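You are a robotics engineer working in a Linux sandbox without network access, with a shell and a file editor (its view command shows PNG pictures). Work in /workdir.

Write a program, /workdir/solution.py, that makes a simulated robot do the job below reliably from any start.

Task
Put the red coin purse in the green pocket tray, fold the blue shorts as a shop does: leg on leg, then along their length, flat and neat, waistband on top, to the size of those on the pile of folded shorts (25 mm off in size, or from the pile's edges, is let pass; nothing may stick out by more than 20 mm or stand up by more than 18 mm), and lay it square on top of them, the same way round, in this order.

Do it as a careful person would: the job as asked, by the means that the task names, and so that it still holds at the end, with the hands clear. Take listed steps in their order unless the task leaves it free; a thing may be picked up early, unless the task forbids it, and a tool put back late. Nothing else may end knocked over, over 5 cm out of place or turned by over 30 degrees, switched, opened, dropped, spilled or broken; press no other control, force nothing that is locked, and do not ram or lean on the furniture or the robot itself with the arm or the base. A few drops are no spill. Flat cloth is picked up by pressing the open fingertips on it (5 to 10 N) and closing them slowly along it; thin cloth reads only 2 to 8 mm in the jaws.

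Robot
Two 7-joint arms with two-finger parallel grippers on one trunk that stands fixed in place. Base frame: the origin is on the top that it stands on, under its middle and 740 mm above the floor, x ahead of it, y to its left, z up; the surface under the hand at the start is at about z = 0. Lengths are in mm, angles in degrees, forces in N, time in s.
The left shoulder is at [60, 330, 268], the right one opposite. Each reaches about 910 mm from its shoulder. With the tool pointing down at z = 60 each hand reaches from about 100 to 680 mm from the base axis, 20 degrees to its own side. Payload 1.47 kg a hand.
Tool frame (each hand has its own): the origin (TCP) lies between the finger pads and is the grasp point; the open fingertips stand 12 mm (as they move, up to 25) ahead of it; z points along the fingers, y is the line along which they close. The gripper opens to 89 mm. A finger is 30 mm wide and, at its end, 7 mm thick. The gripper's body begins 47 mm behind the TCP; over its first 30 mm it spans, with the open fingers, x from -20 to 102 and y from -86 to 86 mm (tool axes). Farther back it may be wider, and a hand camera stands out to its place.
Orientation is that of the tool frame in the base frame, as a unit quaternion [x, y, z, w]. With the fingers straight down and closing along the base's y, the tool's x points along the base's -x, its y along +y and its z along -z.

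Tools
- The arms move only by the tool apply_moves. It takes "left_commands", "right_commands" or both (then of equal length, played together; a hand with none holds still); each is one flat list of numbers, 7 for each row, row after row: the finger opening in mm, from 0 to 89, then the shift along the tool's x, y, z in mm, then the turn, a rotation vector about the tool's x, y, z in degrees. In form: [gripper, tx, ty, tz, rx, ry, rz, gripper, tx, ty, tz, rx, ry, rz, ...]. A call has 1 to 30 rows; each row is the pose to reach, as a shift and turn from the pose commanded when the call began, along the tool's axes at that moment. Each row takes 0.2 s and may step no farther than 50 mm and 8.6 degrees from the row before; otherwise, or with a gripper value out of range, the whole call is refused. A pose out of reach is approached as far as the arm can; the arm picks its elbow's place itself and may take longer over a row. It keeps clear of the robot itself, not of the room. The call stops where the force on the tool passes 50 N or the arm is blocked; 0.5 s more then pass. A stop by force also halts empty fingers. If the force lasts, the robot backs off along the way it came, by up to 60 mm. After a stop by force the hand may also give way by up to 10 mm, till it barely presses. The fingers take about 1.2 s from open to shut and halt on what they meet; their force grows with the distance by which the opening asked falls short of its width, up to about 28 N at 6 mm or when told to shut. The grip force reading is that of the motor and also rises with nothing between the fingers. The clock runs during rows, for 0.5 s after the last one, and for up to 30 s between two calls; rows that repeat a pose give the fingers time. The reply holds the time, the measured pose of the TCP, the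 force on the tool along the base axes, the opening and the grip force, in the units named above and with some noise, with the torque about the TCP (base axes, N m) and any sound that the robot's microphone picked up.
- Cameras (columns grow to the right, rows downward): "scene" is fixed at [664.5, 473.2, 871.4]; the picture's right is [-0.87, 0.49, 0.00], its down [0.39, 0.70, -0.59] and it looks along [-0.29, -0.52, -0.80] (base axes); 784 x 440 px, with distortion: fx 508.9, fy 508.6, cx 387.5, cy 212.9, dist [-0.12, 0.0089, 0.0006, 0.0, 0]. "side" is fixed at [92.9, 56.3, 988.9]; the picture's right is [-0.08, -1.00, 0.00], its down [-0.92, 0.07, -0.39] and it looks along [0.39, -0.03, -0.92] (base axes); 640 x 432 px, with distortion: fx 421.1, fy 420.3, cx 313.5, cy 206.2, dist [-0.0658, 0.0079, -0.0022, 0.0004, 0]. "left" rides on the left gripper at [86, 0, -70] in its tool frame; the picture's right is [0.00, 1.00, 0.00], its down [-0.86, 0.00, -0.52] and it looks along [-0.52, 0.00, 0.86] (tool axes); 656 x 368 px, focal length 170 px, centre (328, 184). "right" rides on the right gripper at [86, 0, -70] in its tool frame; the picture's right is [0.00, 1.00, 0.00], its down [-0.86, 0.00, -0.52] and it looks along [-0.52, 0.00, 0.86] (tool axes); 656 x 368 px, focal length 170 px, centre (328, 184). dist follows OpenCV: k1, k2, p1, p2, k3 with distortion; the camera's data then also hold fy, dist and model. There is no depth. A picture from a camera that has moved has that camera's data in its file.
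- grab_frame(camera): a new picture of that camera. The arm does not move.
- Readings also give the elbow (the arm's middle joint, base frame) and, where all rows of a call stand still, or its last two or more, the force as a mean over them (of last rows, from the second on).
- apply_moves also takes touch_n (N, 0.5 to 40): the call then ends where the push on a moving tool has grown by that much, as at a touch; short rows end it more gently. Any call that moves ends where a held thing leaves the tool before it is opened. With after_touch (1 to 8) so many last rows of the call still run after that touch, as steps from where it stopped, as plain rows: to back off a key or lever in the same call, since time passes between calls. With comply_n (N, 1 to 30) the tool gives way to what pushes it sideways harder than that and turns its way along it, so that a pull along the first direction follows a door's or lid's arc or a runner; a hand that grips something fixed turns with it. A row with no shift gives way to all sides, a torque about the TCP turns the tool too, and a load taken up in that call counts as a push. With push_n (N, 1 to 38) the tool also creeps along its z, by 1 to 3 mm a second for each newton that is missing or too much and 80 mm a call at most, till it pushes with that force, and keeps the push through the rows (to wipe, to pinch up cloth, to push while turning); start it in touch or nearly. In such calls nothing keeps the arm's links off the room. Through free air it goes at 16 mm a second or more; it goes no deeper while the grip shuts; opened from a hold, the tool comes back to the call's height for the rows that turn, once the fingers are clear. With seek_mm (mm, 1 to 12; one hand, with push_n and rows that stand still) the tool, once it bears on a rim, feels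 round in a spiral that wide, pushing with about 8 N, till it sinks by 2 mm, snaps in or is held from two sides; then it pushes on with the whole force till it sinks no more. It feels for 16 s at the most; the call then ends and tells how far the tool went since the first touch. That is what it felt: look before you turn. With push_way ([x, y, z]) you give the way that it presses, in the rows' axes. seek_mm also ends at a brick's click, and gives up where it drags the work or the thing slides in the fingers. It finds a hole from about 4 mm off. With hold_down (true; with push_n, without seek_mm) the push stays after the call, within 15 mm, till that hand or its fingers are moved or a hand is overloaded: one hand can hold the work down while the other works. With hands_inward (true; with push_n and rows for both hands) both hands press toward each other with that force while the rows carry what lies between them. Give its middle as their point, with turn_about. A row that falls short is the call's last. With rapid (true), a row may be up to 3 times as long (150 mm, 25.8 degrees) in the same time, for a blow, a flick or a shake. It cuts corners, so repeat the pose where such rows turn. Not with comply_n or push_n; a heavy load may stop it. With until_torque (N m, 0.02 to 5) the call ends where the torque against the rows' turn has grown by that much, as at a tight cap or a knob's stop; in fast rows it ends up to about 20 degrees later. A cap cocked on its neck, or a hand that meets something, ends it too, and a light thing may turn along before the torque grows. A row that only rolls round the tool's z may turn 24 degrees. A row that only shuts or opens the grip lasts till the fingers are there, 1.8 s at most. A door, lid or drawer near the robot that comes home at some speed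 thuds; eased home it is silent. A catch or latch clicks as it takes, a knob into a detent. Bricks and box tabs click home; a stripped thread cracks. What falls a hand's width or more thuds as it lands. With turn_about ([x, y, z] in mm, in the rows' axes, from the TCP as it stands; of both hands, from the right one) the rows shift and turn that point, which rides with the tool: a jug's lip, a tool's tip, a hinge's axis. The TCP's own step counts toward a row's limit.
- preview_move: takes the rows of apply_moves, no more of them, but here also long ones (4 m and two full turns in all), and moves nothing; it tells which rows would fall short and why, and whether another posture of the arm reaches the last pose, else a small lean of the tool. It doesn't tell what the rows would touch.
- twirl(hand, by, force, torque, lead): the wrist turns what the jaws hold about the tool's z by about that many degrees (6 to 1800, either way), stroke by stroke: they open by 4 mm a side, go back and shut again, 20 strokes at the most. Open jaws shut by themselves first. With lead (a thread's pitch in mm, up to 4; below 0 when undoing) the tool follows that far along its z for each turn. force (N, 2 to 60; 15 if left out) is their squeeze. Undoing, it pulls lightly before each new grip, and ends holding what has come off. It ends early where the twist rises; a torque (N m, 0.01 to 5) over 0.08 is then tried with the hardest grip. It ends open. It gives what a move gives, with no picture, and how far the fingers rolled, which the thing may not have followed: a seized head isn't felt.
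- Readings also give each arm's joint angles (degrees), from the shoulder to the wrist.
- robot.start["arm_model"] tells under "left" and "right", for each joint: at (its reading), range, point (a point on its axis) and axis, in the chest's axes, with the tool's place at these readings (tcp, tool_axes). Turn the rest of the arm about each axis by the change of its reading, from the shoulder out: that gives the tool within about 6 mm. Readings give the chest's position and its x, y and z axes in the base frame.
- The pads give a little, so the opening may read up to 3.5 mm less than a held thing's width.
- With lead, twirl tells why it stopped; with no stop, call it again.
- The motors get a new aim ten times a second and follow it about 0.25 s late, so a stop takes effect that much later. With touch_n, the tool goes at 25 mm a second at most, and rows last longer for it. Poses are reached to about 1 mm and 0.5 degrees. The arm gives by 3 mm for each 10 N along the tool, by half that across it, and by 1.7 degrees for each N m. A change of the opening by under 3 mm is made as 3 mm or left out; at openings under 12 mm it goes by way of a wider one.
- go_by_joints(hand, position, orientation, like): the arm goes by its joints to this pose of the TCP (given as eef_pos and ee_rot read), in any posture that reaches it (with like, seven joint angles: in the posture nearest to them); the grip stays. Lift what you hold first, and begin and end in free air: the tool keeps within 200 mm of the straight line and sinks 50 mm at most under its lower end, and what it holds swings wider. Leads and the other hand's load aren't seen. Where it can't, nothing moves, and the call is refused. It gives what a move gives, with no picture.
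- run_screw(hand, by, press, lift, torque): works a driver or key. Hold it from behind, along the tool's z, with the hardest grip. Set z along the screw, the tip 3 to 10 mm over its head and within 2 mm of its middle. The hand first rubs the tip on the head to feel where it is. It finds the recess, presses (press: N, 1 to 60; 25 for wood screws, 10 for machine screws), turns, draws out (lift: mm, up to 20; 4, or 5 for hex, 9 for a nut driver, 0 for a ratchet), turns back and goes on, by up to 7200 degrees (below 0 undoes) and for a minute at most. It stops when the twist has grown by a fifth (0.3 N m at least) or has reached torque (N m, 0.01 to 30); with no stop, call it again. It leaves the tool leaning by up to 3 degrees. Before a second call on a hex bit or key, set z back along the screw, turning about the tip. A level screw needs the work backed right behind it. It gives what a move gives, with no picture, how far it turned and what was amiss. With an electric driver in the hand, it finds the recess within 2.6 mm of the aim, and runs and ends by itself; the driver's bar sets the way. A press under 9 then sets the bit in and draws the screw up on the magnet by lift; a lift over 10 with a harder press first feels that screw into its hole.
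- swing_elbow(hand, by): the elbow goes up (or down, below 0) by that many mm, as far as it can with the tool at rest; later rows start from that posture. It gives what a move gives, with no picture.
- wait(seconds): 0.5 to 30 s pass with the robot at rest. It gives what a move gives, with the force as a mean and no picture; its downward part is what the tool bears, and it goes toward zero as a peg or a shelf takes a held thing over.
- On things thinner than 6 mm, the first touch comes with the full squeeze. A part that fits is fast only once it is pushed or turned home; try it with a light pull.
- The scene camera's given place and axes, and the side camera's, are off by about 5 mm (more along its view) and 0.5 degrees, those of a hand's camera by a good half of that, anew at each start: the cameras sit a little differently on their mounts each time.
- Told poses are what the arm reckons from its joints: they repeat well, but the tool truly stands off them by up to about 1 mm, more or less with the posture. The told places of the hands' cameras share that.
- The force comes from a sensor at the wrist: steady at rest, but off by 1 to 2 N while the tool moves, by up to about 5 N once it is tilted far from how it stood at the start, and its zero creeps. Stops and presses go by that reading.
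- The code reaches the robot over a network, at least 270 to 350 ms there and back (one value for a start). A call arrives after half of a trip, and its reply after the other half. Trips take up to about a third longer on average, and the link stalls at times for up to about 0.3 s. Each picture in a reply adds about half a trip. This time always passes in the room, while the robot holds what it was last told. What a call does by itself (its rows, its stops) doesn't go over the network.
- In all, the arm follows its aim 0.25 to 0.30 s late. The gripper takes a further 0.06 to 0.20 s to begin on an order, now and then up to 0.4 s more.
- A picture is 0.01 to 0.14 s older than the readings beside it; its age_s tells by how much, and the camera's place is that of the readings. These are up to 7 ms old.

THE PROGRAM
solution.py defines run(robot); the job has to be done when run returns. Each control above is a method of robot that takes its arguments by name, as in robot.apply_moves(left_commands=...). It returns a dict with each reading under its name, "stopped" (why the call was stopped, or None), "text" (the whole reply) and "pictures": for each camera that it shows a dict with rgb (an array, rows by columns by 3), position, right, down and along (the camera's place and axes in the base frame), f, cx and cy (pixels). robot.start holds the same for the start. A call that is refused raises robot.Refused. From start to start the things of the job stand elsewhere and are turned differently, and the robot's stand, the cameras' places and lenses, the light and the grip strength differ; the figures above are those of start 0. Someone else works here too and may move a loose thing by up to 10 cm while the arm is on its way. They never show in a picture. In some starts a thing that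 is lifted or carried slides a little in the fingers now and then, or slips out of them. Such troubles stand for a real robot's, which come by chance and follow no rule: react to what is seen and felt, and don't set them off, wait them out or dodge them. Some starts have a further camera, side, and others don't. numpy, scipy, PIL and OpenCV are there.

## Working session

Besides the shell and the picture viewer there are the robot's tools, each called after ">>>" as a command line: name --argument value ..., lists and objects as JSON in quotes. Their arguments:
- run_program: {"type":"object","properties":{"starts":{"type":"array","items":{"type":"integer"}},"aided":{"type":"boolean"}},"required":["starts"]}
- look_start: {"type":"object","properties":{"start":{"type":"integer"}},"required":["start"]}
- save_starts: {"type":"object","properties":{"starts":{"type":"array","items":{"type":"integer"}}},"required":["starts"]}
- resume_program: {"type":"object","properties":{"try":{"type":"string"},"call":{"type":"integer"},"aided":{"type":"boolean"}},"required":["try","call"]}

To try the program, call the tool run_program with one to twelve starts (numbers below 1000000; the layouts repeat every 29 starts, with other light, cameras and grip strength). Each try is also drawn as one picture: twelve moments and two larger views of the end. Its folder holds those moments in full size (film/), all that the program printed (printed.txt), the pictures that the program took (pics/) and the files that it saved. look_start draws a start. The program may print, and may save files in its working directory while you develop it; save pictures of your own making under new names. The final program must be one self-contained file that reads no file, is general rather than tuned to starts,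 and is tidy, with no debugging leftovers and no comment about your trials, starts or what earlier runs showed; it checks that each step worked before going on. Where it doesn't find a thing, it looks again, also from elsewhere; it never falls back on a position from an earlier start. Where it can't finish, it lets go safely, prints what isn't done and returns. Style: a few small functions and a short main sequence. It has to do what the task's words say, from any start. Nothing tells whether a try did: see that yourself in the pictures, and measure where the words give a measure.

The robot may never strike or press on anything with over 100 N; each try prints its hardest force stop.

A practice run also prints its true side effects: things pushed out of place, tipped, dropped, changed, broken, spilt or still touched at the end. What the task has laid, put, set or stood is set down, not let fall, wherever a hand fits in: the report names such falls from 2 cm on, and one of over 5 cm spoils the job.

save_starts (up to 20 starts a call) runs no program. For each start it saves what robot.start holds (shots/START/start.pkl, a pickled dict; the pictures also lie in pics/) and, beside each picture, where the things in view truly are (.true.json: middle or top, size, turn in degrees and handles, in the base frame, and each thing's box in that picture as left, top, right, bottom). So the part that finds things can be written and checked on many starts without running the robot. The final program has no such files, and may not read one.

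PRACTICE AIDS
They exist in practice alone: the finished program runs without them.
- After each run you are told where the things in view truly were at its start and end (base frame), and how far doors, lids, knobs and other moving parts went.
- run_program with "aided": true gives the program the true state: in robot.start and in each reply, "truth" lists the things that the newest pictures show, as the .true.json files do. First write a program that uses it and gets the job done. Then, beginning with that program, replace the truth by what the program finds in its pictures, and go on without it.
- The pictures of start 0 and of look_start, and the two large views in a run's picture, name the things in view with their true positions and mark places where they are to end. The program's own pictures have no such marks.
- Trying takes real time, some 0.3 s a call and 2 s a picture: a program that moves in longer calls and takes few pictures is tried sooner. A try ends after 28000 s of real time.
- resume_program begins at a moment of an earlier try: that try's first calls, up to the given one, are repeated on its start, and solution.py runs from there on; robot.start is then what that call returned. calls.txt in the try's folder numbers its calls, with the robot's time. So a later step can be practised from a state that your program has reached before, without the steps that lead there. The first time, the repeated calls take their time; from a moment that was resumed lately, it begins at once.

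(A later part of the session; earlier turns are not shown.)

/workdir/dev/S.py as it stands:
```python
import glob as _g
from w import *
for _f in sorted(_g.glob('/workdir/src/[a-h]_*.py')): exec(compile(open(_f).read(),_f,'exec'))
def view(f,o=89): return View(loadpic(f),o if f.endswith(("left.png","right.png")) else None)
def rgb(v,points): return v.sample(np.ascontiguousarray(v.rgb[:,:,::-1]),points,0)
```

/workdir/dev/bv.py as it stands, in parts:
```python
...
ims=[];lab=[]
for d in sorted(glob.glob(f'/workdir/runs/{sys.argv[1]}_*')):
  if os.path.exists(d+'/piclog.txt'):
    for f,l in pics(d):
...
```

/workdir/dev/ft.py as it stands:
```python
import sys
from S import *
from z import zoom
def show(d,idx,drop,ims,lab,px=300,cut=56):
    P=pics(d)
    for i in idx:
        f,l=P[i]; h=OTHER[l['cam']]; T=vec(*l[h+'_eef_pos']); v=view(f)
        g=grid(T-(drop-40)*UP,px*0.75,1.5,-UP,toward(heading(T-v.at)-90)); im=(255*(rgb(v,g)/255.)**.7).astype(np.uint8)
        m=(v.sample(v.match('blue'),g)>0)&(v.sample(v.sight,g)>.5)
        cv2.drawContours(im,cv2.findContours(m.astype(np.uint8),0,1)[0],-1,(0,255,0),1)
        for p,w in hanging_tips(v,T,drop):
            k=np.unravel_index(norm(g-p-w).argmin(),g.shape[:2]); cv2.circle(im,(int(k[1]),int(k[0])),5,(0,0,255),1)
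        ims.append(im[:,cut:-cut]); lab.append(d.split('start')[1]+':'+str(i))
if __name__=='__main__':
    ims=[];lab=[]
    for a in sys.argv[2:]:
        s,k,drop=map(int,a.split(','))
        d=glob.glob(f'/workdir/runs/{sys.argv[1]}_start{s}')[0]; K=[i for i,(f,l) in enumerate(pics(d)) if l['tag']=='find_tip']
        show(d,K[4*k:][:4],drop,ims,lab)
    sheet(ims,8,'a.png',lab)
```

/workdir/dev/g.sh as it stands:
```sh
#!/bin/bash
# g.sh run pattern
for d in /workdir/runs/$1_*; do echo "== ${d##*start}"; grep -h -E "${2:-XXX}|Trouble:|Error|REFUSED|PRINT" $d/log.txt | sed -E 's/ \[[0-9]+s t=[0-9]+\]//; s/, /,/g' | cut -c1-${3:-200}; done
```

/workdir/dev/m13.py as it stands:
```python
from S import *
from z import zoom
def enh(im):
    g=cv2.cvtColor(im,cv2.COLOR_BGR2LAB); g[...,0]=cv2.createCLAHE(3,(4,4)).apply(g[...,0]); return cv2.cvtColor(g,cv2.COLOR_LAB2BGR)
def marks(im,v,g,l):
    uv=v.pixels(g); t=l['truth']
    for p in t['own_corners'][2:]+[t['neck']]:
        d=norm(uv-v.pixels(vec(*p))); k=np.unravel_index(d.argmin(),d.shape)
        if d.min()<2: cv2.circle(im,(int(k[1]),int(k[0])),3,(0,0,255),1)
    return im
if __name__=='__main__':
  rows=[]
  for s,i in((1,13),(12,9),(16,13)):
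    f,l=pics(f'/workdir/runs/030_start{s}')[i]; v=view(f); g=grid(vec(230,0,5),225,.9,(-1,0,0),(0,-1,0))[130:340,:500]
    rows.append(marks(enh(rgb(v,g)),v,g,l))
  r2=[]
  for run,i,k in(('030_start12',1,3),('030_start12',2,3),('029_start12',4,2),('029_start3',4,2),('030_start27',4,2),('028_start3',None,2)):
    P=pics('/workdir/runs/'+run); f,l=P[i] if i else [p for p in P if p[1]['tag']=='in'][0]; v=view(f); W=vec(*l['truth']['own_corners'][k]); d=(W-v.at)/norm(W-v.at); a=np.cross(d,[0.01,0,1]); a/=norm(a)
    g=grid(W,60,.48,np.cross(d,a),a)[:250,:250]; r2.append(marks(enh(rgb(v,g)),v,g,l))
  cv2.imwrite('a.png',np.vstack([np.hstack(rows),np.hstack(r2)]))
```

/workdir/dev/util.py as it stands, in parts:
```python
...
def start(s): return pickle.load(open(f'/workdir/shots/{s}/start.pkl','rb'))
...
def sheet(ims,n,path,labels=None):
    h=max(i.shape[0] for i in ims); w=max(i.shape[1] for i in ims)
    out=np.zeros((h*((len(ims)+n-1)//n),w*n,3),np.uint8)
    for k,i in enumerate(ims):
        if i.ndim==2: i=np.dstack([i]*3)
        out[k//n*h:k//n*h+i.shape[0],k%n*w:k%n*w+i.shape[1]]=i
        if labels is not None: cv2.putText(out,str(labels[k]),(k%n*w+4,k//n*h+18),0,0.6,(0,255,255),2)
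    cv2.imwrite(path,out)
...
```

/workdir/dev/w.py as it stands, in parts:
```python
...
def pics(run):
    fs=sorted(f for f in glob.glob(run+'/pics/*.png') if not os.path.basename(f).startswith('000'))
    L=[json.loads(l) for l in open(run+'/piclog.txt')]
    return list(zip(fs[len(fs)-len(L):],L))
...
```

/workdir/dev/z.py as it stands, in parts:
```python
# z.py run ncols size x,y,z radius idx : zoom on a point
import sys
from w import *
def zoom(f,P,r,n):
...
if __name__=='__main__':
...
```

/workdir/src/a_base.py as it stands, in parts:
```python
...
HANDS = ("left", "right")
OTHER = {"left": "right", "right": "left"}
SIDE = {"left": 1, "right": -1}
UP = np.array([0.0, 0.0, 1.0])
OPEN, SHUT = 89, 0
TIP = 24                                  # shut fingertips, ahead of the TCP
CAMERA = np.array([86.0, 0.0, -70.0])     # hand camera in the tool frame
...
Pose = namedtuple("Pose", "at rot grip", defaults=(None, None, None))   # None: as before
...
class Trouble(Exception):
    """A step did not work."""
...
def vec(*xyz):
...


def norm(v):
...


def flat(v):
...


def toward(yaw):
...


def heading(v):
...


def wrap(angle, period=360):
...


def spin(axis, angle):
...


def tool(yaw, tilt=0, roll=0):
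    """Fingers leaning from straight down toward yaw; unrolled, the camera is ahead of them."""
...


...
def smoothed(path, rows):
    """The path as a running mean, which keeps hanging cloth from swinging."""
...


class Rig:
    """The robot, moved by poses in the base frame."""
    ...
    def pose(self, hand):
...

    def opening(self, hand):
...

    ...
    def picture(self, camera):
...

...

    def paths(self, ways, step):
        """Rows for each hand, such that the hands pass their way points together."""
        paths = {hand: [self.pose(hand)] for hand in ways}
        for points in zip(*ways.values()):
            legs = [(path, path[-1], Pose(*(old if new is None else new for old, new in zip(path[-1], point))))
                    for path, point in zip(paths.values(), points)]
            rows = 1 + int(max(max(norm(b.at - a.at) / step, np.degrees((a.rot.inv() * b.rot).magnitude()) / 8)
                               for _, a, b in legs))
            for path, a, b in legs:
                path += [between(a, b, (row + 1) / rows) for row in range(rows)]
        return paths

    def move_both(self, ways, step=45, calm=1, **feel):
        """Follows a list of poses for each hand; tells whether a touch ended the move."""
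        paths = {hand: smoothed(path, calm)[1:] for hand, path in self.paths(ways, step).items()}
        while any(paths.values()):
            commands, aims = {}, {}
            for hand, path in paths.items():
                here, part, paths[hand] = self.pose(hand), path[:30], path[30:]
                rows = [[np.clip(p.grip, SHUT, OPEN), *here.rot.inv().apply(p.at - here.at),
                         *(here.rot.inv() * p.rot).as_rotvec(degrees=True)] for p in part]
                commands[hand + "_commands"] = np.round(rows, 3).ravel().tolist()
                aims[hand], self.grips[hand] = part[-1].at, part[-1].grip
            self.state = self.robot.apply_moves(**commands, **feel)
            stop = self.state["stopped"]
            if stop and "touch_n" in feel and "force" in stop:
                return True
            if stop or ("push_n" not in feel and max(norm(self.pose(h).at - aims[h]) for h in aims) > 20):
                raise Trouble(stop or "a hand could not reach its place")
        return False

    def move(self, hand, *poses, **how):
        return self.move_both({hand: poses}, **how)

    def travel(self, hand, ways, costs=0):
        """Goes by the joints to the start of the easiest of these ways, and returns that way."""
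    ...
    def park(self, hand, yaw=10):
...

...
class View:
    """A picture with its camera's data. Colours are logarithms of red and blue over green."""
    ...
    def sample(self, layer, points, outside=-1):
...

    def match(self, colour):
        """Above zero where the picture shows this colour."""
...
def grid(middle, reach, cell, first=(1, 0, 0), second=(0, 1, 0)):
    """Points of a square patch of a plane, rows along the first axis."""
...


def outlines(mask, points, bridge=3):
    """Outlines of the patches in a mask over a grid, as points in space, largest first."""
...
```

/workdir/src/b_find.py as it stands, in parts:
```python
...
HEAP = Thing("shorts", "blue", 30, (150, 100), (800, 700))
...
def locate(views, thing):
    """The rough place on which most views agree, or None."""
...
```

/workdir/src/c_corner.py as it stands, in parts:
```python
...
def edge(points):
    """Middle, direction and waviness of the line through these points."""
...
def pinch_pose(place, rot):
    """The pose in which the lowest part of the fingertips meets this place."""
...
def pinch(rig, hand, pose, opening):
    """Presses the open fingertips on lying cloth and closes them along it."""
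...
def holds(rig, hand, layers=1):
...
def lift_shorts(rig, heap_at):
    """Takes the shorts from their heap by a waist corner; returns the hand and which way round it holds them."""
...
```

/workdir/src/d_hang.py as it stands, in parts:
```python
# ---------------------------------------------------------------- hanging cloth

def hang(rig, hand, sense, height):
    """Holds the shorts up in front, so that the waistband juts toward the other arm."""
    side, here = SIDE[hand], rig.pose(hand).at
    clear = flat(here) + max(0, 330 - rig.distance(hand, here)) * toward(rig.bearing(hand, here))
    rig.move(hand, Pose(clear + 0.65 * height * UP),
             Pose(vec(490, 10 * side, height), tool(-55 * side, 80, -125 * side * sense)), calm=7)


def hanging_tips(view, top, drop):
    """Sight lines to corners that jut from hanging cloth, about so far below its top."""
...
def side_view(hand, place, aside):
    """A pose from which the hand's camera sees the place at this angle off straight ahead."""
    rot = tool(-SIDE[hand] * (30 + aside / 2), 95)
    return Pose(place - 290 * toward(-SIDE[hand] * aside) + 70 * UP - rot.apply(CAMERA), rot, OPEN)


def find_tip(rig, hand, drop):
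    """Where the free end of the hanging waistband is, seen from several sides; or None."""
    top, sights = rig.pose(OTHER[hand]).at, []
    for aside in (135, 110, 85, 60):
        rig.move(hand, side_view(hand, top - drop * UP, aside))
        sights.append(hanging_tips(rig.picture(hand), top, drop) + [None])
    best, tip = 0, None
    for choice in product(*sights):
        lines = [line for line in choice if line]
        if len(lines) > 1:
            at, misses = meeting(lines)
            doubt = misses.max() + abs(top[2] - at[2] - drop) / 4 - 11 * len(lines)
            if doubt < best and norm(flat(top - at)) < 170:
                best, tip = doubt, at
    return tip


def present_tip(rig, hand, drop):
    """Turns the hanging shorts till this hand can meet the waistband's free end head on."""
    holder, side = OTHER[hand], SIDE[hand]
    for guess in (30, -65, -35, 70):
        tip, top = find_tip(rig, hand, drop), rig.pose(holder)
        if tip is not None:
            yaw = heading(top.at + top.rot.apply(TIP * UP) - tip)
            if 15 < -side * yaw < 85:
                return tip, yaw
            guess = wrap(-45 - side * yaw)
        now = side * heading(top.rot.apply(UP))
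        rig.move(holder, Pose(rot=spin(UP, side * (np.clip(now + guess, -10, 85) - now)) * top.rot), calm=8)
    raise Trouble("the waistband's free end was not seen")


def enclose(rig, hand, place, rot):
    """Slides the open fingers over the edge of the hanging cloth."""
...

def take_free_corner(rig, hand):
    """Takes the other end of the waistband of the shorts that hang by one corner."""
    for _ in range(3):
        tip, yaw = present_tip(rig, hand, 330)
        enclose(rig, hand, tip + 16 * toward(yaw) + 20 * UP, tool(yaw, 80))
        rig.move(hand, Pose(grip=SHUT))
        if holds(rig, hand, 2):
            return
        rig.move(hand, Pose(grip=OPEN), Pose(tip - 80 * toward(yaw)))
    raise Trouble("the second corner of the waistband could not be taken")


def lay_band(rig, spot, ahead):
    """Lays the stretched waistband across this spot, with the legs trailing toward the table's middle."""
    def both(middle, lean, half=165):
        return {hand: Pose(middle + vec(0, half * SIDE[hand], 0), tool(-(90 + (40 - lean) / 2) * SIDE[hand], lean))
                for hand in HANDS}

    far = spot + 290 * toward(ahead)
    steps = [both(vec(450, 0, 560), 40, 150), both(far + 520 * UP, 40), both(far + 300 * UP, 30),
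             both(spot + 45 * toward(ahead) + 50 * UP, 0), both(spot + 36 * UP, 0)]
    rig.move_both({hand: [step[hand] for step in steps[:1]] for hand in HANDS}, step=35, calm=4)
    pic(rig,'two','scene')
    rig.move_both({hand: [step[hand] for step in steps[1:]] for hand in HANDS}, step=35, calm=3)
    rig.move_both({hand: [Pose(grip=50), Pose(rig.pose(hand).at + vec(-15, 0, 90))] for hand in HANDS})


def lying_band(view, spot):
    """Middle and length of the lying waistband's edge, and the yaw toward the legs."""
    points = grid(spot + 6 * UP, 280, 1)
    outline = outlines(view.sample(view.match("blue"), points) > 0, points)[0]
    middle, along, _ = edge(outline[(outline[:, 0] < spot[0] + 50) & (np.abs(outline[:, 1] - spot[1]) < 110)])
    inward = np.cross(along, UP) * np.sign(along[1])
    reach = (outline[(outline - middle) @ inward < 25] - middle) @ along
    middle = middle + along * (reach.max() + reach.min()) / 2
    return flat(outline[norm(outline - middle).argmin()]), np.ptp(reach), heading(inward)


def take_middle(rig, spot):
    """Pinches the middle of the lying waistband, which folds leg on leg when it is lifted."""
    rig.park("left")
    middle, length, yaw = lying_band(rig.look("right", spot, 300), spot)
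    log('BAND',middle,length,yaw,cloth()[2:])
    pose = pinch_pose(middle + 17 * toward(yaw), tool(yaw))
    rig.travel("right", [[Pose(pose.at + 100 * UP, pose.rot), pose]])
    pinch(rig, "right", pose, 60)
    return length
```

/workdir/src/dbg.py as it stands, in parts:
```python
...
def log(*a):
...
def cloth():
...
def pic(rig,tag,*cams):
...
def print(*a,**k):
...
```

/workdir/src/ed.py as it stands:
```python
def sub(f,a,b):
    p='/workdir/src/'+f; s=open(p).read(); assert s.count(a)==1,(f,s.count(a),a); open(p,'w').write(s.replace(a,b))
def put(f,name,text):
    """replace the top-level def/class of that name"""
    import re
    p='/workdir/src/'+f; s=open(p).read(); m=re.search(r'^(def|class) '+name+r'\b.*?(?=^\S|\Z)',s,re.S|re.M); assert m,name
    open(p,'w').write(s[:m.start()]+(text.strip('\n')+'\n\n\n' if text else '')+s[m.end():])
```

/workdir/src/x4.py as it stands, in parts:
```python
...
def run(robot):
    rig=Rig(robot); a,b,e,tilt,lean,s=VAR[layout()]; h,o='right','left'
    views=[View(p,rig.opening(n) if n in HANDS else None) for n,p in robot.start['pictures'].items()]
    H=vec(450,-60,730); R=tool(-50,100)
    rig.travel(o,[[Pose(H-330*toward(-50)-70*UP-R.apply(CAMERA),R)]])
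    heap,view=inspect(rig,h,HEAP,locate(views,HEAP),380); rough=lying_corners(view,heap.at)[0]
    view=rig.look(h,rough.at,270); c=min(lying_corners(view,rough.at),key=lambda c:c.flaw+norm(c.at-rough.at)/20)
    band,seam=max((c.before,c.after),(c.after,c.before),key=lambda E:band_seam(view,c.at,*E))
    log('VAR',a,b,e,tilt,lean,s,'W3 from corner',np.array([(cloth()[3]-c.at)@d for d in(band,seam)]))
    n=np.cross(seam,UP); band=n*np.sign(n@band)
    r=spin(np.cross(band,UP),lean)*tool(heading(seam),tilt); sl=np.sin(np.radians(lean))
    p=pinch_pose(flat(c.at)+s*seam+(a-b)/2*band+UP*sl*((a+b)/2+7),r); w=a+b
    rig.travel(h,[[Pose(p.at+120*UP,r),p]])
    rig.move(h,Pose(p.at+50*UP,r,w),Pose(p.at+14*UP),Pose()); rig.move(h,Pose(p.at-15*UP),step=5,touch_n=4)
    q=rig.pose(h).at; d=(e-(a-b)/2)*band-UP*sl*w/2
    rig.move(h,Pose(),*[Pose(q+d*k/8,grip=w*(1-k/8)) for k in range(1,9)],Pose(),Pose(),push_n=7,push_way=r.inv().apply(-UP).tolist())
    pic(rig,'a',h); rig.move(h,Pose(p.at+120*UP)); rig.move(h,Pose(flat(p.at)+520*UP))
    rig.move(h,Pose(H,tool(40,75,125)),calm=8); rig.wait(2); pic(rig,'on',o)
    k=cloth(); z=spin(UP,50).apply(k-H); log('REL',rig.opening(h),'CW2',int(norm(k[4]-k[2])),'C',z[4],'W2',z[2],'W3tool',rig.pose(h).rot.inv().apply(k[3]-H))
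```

```bash
cd /workdir/src; python3 - <<'E'
from ed import *
l="    rig.travel(o,[[Pose(H-330*toward(-50)-70*UP-R.apply(CAMERA),R)]])\n"
sub('x4.py',l,"    rig.park(o)\n")
sub('x4.py',"    pic(rig,'a',h);",l+"    pic(rig,'a',h);")
E
./mk x4.py
```

```text
(no output)
```

>>> run_program --starts '[11]' --aided true

```text
start 11: the program ran to its end; ended at 40 s after 16 calls; force stops 0; side effects: din shorts is still touched; picture: runs/042_start11/film.png
truly, at the start (base frame, mm): red coin purse middle [301.0, -341.0, 10.0], turned 126.0 degrees; din dish top [377.0, -142.0, 4.0], turned 121.0 degrees; blue shorts middle [321.0, -632.0, 34.0], its own corners (two of the hem, then the upper outer ends) [[351.0, -668.0, 1.0], [423.0, -560.0, 1.0], [340.0, -497.0, 5.0], [229.0, -598.0, 2.0]], the middle of its top edge [351.0, -560.0, 1.0], 18% lying open; green pocket tray middle [377.0, -142.0, 11.0], turned 121.0 degrees; folded beige shorts middle [580.0, -292.0, 30.0], turned 49.0 degrees
truly, at the end (base frame, mm): red coin purse middle [301.0, -341.0, 10.0], turned 126.0 degrees; din dish top [377.0, -142.0, 4.0], turned 121.0 degrees; blue shorts middle [472.0, -49.0, 409.0], its own corners (two of the hem, then the upper outer ends) [[389.0, -73.0, 284.0], [553.0, 0.0, 80.0], [438.0, 65.0, 391.0], [460.0, -27.0, 721.0]], the middle of its top edge [419.0, 19.0, 535.0], 12% lying open
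```

```bash
cd /workdir/dev; ./g.sh "042" "^[A-Z0-9]{3,} " | tr '\n' ' ' | sed 's/== /\n/g'
```

```text
11 VAR 20 14 22 0 25 20 W3 from corner [13,2] REL 4.4 CW2 153 C [-79,35,-195] W2 [-93,87,-339] W3tool [-15,12,30] 
```

```bash
cd /workdir/src; python3 - <<'E'
from ed import *
f='d_hang.py'
sub(f,'Pose(vec(490, 10 * side, height), tool(-55 * side, 80, -125 * side * sense))','Pose(vec(500, 20 * side, height), tool(-20 * side, 80, -125 * side * sense))')
sub(f,'(30 + aside / 2), 95)','(35 + 0.45 * aside), 95)')
sub(f,'for aside in (135, 110, 85, 60):','''asides = range(135, 0, -24)
    for aside in asides if -SIDE[hand] * heading(top - rig.pose(hand).at) > 75 else reversed(asides):''')
sub(f,'if 15 < -side * yaw < 85:','if 20 < -side * yaw < 105:')
sub(f,'guess = wrap(-45 - side * yaw)','guess = wrap(-70 - side * yaw)')
sub(f,'for guess in (30, -65, -35, 70):','for guess in (-35, 80, 30, 0):')
sub(f,'np.clip(now + guess, -10, 85)','np.clip(now + guess, -15, 85)')
put(f,'take_free_corner','''
def take_free_corner(rig, hand, slant):
    """Takes the other end of the waistband of the shorts that hang by one corner."""
    for _ in range(3):
        tip, yaw = present_tip(rig, hand, 335)
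        rot = tool(yaw, 80, slant)
        rig.move(hand, Pose(tip - 140 * toward((yaw + heading(tip - rig.pose(hand).at)) / 2)))
        rig.move(hand, Pose(tip - 80 * toward(yaw), rot)); pic(rig,'pre',hand)
        enclose(rig, hand, tip + 16 * toward(yaw) + 14 * UP, rot); pic(rig,'in',hand)
        rig.move(hand, Pose(grip=SHUT))
        if holds(rig, hand, 2):
            return
        rig.move(hand, Pose(grip=OPEN), Pose(tip - 80 * toward(yaw)))
    raise Trouble("the second corner of the waistband could not be taken")
''')
put(f,'lay_band','''
def lay_band(rig):
    """Lays the stretched waistband on the free spot, with the legs trailing to the right."""
    def spread(middle, lean, yaw=-15, half=165):
        return {hand: Pose(middle + half * toward(yaw + 90 * side), tool(yaw - (110 - lean / 2) * side, lean))
                for hand, side in SIDE.items()}

    far = SPOT + 270 * toward(-42)
    rig.move_both([spread(vec(450, 0, 560), 45, 0, 150)], step=35, calm=4)
    rig.move_both([spread(far + 520 * UP, 50), spread(far + 320 * UP, 30), spread(SPOT + vec(40, -15, 55), 0),
                   spread(SPOT + 36 * UP, 0)], step=35, calm=3)
    rig.move_both([dict.fromkeys(HANDS, Pose(grip=50)), spread(SPOT + vec(-15, 0, 130), 0)])
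''')
put(f,'lying_band','''
def lying_band(view):
    """Middle and length of the lying waistband's edge, and the yaw toward the legs."""
    points = grid(SPOT + 6 * UP, 280, 1)
    outline = outlines(view.sample(view.match("blue"), points) > 0, points)[0]
    middle, along, _ = edge(outline[(outline[:, 0] < SPOT[0] + 60) & (np.abs(outline[:, 1] - SPOT[1]) < 110)])
    inward = np.cross(along, UP) * np.sign(along[1])
    reach = (outline[(outline - middle) @ inward < 25] - middle) @ along
    middle = middle + along * (reach.max() + reach.min()) / 2
    return flat(outline[norm(outline - middle).argmin()]), np.ptp(reach), heading(inward)
''')
put(f,'take_middle','''
def take_middle(rig):
    """Pinches the middle of the lying waistband, which folds leg on leg when it is lifted."""
    rig.move_both([{"left": Pose(vec(400, 170, 230), tool(-80, 70), OPEN),
                    "right": Pose(SPOT + vec(-60, 15, 170), tool(-15, 15), 60)}])
    middle, length, yaw = lying_band(rig.picture("right"))
    log('BAND',middle,length,yaw,spin(UP,-yaw).apply(cloth()[2:]-middle))
    pinch(rig, "right", pinch_pose(middle + 20 * toward(yaw), tool(yaw)), 60)
    return length


def join_ends(rig):
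    """Lifts the waistband by its middle and strokes its halves together down to their ends."""
    top, yaw = vec(420, 10, 320), -80
    rig.move("left", Pose(vec(430, 230, 230)))
    rig.move("right", Pose(top, tool(yaw)), calm=4)
    rig.move("left", Pose(top - 140 * toward(yaw) - 150 * UP, tool(yaw, 80))); pic(rig,'tent','left')
    enclose(rig, "left", top - 25 * toward(yaw) - 120 * UP, tool(yaw, 80))
    rig.move("left", Pose(grip=18), Pose(top - 25 * toward(yaw) - 170 * UP), step=15)
    rig.move("left", Pose(grip=SHUT))
''')
sub(f,'# ---------------------------------------------------------------- hanging cloth\n','# ---------------------------------------------------------------- hanging cloth\n\nSPOT = vec(230, 0, 0)      # bare table between the arms\n\n')
f='a_base.py'
sub(f,'''    def paths(self, ways, step):
        """Rows for each hand, such that the hands pass their way points together."""
        paths = {hand: [self.pose(hand)] for hand in ways}
        for points in zip(*ways.values()):
            legs = [(path, path[-1], Pose(*(old if new is None else new for old, new in zip(path[-1], point))))
                    for path, point in zip(paths.values(), points)]''','''    def paths(self, stages, step):
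        """Rows for each hand, such that the hands reach each stage together."""
        paths = {hand: [self.pose(hand)] for hand in stages[0]}
        for stage in stages:
            legs = [(path, path[-1], Pose(*(old if new is None else new for old, new in zip(path[-1], stage[hand]))))
                    for hand, path in paths.items()]''')
sub(f,'''    def move_both(self, ways, step=45, calm=1, **feel):
        """Follows a list of poses for each hand; tells whether a touch ended the move."""
        paths = {hand: smoothed(path, calm)[1:] for hand, path in self.paths(ways, step).items()}''','''    def move_both(self, stages, step=45, calm=1, **feel):
        """Goes through stages, each with a pose for each hand; tells whether a touch ended the move."""
        paths = {hand: smoothed(path, calm)[1:] for hand, path in self.paths(stages, step).items()}''')
sub(f,'self.move_both({hand: poses}, **how)','self.move_both([{hand: pose} for pose in poses], **how)')
E
cat > x3.py <<'E'
def held(C,A,droop,pl,pr,w=164,tw=0):
    v=toward(A+90); b=spin(toward(A),-droop).apply(v)
    Rr=spin(v,-pr)*tool(A-90,-min(90-droop,62)); Rl=spin(b,-pl)*tool(A-90,max(droop-10,0),tw)
    return {'right':Pose(C,Rr),'left':Pose(C+w*b,Rl)}
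def run(robot):
    rig=Rig(robot)
    views=[View(p,rig.opening(n) if n in HANDS else None) for n,p in robot.start['pictures'].items()]
    h,sense=lift_shorts(rig,locate(views,HEAP)); o=OTHER[h]
    rig.travel(o,[[side_view(o,vec(500,0,400),a) for a in(135,75,15)]])
    hang(rig,h,sense,730)
    take_free_corner(rig,o,45); pic(rig,'shut',o); p=rig.pose(o); log('W2TOOL',p.rot.inv().apply(cloth()[2]-p.at),heading(p.rot.apply(UP)),rig.opening(o))
    lay_band(rig)
    take_middle(rig)
    join_ends(rig); pic(rig,'zip','left'); p=rig.pose('left'); log('WTOOL',p.rot.inv().apply(cloth()[2:]-p.at),rig.opening('left'))
    rig.move_both([held(vec(420,-80,480),5,30,10,10),held(vec(340,-20,590),0,10,20,20)],calm=6)
    pic(rig,'hang','scene'); log('REL',cloth()-rig.pose('right').at)
E
./mk x3.py
```

```text
(no output)
```

>>> run_program --starts '[3,27,0]' --aided true

```text
start 3: the program ran to its end; ended at 100 s after 66 calls; force stops 0; side effects: din shorts is still touched; picture: runs/043_start3/film.png
truly, at the start (base frame, mm): red coin purse middle [383.0, -444.0, 10.0], turned 132.0 degrees; din dish top [454.0, -200.0, 4.0], turned 131.0 degrees; blue shorts middle [416.0, -709.0, 34.0], its own corners (two of the hem, then the upper outer ends) [[444.0, -746.0, 1.0], [520.0, -640.0, 1.0], [440.0, -575.0, 5.0], [325.0, -671.0, 2.0]], the middle of its top edge [448.0, -638.0, 1.0], 18% lying open; green pocket tray middle [454.0, -200.0, 11.0], turned 131.0 degrees; folded beige shorts middle [655.0, -358.0, 30.0], turned 43.0 degrees; folded grey shorts middle [677.0, -365.0, 14.0], turned 41.0 degrees; linen board middle [660.0, -357.0, 3.0], turned 42.0 degrees
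truly, at the end (base frame, mm): red coin purse middle [383.0, -444.0, 10.0], turned 132.0 degrees; din dish top [454.0, -200.0, 4.0], turned 131.0 degrees; blue shorts middle [534.0, -13.0, 418.0], its own corners (two of the hem, then the upper outer ends) [[513.0, -89.0, 282.0], [623.0, -48.0, 95.0], [409.0, -41.0, 425.0], [523.0, -6.0, 730.0]], the middle of its top edge [467.0, -55.0, 548.0], 12% lying open

start 27: the program ran to its end; ended at 92 s after 49 calls; force stops 0; side effects: din shorts is still touched; picture: runs/043_start27/film.png
truly, at the start (base frame, mm): red coin purse middle [279.0, -361.0, 10.0], turned 72.0 degrees; din dish top [468.0, -261.0, 4.0], turned 103.0 degrees; blue shorts middle [97.0, -579.0, 34.0], its own corners (two of the hem, then the upper outer ends) [[80.0, -623.0, 1.0], [210.0, -631.0, 1.0], [223.0, -528.0, 5.0], [80.0, -483.0, 2.0]], the middle of its top edge [174.0, -569.0, 1.0], 18% lying open; green pocket tray middle [468.0, -261.0, 11.0], turned 103.0 degrees; folded beige shorts middle [502.0, -516.0, 30.0], turned -1.0 degrees
truly, at the end (base frame, mm): red coin purse middle [279.0, -361.0, 10.0], turned 72.0 degrees; din dish top [468.0, -261.0, 4.0], turned 103.0 degrees; blue shorts middle [384.0, -117.0, 33.0], its own corners (two of the hem, then the upper outer ends) [[414.0, -340.0, 2.0], [404.0, -34.0, 2.0], [344.0, 116.0, 112.0], [260.0, -197.0, 72.0]], the middle of its top edge [273.0, -20.0, 80.0], 38% lying open; green pocket tray middle [468.0, -261.0, 11.0], turned 103.0 degrees; folded beige shorts middle [502.0, -516.0, 30.0], turned -1.0 degrees; folded grey shorts middle [515.0, -536.0, 14.0], turned -3.0 degrees; linen board middle [506.0, -519.0, 3.0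], turned -2.0 degrees

start 0: the program ran to its end; ended at 108 s after 66 calls; force stops 0; side effects: din shorts is still touched; picture: runs/043_start0/film.png
truly, at the start (base frame, mm): red coin purse middle [443.0, -11.0, 10.0], turned 171.0 degrees; din dish top [364.0, 203.0, 4.0], turned 165.0 degrees; blue shorts middle [676.0, -215.0, 34.0], its own corners (two of the hem, then the upper outer ends) [[723.0, -214.0, 1.0], [683.0, -90.0, 1.0], [582.0, -116.0, 5.0], [592.0, -266.0, 2.0]], the middle of its top edge [638.0, -146.0, 1.0], 18% lying open; green pocket tray middle [364.0, 203.0, 11.0], turned 165.0 degrees; folded beige shorts middle [619.0, 225.0, 30.0], turned 91.0 degrees; folded grey shorts middle [638.0, 239.0, 14.0], turned 88.0 degrees; linen board middle [621.0, 229.0, 3.0], turned 90.0 degrees
truly, at the end (base frame, mm): red coin purse middle [443.0, -11.0, 10.0], turned 171.0 degrees; din dish top [364.0, 203.0, 4.0], turned 165.0 degrees; blue shorts middle [482.0, 3.0, 418.0], its own corners (two of the hem, then the upper outer ends) [[425.0, -53.0, 290.0], [546.0, 23.0, 85.0], [562.0, 51.0, 395.0], [483.0, 9.0, 738.0]], the middle of its top edge [515.0, 57.0, 549.0], 11% lying open; folded beige shorts middle [619.0, 225.0, 30.0], turned 91.0 degrees; folded grey shorts middle [638.0, 239.0, 14.0], turned 88.0 degrees; linen board middle [621.0, 229.0, 3.0], turned 90.0 degrees
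```

```bash
cd /workdir/dev; ./g.sh "043" "^[A-Z0-9]{3,} "; cat > st.py <<'E'
# st.py run : one row per start with the main stages
import sys
from m13 import *
rows=[]; N=int(sys.argv[2]) if len(sys.argv)>2 else 190
for d in sorted(glob.glob(f'/workdir/runs/{sys.argv[1]}_*')):
    if not os.path.exists(d+'/piclog.txt'): continue
    L={l['tag']:(f,l) for f,l in pics(d)}; row=[]
    for tag in('pre','in','shut','take_middle','tent','zip','hang'):
        if tag not in L: continue
        f,l=L[tag]; v=view(f); t=l['truth']
        if tag=='take_middle':
            c=180/N; g=grid(vec(250,0,5),225,c,-toward(-15),-toward(75)); k=len(g)//2; g=g[k-N//2-N//8:k+N//2-N//8]; im=marks(enh(rgb(v,g)),v,g,l)
        else:
            P,r=(t['centre'],290) if tag=='hang' else (t['own_corners'][2],{'tent':130}.get(tag,55)); im=enh(zoom(f,vec(*P),r,N))[:,N//8:-N//8]
        row.append(cv2.putText(im.copy(),d.split('start')[1]+' '+tag,(2,14),0,.5,(0,255,255),1)[:N//2*2])
    if row: rows.append(np.hstack(row))
sheet(rows,1 if N>120 else 2,'a.png')
E
python3 st.py 043
```

```text
== 0
CRASH Traceback (most recent call last):
<run_path>.Trouble: the waistband's free end was not seen
== 27
#6 pick_corner REFUSED it found no way there; nothing moved right [71,-489,148] [-48,-50,19,175,-23,81,132]
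W2TOOL [-3,-1,-9] -79.74 3.7
CRASH ,line 732,in run
<run_path>.Trouble: a hand could not reach its place
== 3
CRASH Traceback (most recent call last):
<run_path>.Trouble: the waistband's free end was not seen
```

View /workdir/dev/a.png

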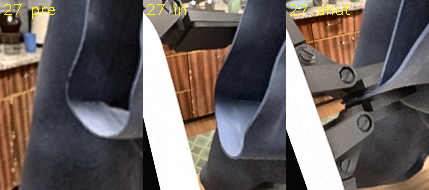

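```bash
cd /workdir/dev; grep -A1 lay_band ../runs/043_start27/log.txt | cut -c1-200 | head -7; cat > tips.py <<'E'
import sys
from S import *
def sets(pat):
    for d in sorted(glob.glob(f'/workdir/runs/{pat}_*')):
        if not os.path.exists(d+'/piclog.txt'): continue
        P=[p for p in pics(d) if p[1]['tag']=='find_tip']
        for k in range(0,len(P)-5,6): yield d,P[k:k+6]
if __name__=='__main__':
  for d,G in sets(sys.argv[1]):
    l=G[0][1]; h=OTHER[l['cam']]; T=vec(*l[h+'_eef_pos']); R=Rotation.from_quat(l[h+'_ee_rot']); out=[]
    for f,l in G:
        v=view(f); W=vec(*l['truth']['own_corners'][2]); L=hanging_tips(v,T,335)
        out.append('%d:%s'%(heading(T-v.at),[int(norm(np.cross(W-p,w))/norm(w)) for p,w in L]))
    print(d[-7:],'yaw',int(heading(R.apply(UP))),'headon',int(heading(T+R.apply(TIP*UP)-W)),np.round(W-T),*out)
E
python3 tips.py 043; python3 - <<'E'
from ft import *
ims=[];lab=[]
for s,k in((3,0),(0,3)):
    d=f'/workdir/runs/043_start{s}'; K=[i for i,(f,l) in enumerate(pics(d)) if l['tag']=='find_tip']; show(d,K[6*k:][:6],335,ims,lab,260,5)
sheet(ims,6,'a.png',lab)
E
```

```text
#48 [242s t=84] lay_band L(450 151 559) o=3.7 F(-0 -0 -2) q(14 -12 -12 87 43 97 -77) R(450 -149 560) o=3.1 F(0 -0 -1) q(-132 -64 36 88 143 165 -73) 
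#49 [274s t=92] lay_band L(341 112 104) o=3.7 F(-0 -0 -0) q(28 -10 7 151 11 38 -95) R(263 -208 110) o=3.1 F(0 -0 -0) q(-19 -62 52 170 55 69 -106) 
      ! ["right hand out of reach, approached as far as the arm can: row 22 (row 22: the arm would meet the robot's body; short by 11.0 mm and 1.0 degrees)"]
--
    lay_band(rig)
    ~~~~~~~~^^^^^
  File "solution.py", line 629, in lay_band
_start0 yaw 19 headon 161 [  96.  -17. -335.] -135:[9] -110:[22, 48] -87:[33] -62:[] -38:[] -14:[]
_start0 yaw 84 headon -140 [  63.   73. -335.] -14:[] -38:[30] -62:[16] -86:[1] -110:[106] -134:[63, 74]
_start0 yaw 84 headon -142 [  66.   73. -335.] -135:[63, 71] -111:[104] -86:[1] -62:[17, 186] -38:[31, 207] -14:[]
_start0 yaw 85 headon -140 [  61.   73. -336.] -14:[] -38:[31] -62:[17] -86:[1] -110:[106] -135:[63, 73]
start27 yaw 20 headon -142 [  96.   65. -341.] -135:[83] -111:[] -87:[26, 124] -63:[18] -39:[21] -17:[30, 45]
start27 yaw 71 headon -92 [  12.  116. -341.] -15:[22] -39:[23] -63:[47] -87:[78] -111:[] -134:[13]
_start3 yaw 20 headon 45 [ -58.  -74. -306.] -134:[] -110:[43] -87:[6] -63:[5] -39:[4] -15:[2, 165]
_start3 yaw -15 headon 0 [ -94.   -7. -306.] -15:[15] -39:[5] -62:[4, 157] -86:[3] -110:[14] -134:[]
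_start3 yaw -14 headon 13 [ -90.  -33. -304.] -134:[] -110:[] -87:[4] -63:[2, 176] -39:[8] -15:[20]
_start3 yaw -14 headon 10 [ -90.  -26. -306.] -15:[24] -38:[6] -62:[3] -86:[3] -110:[12] -134:[]
```

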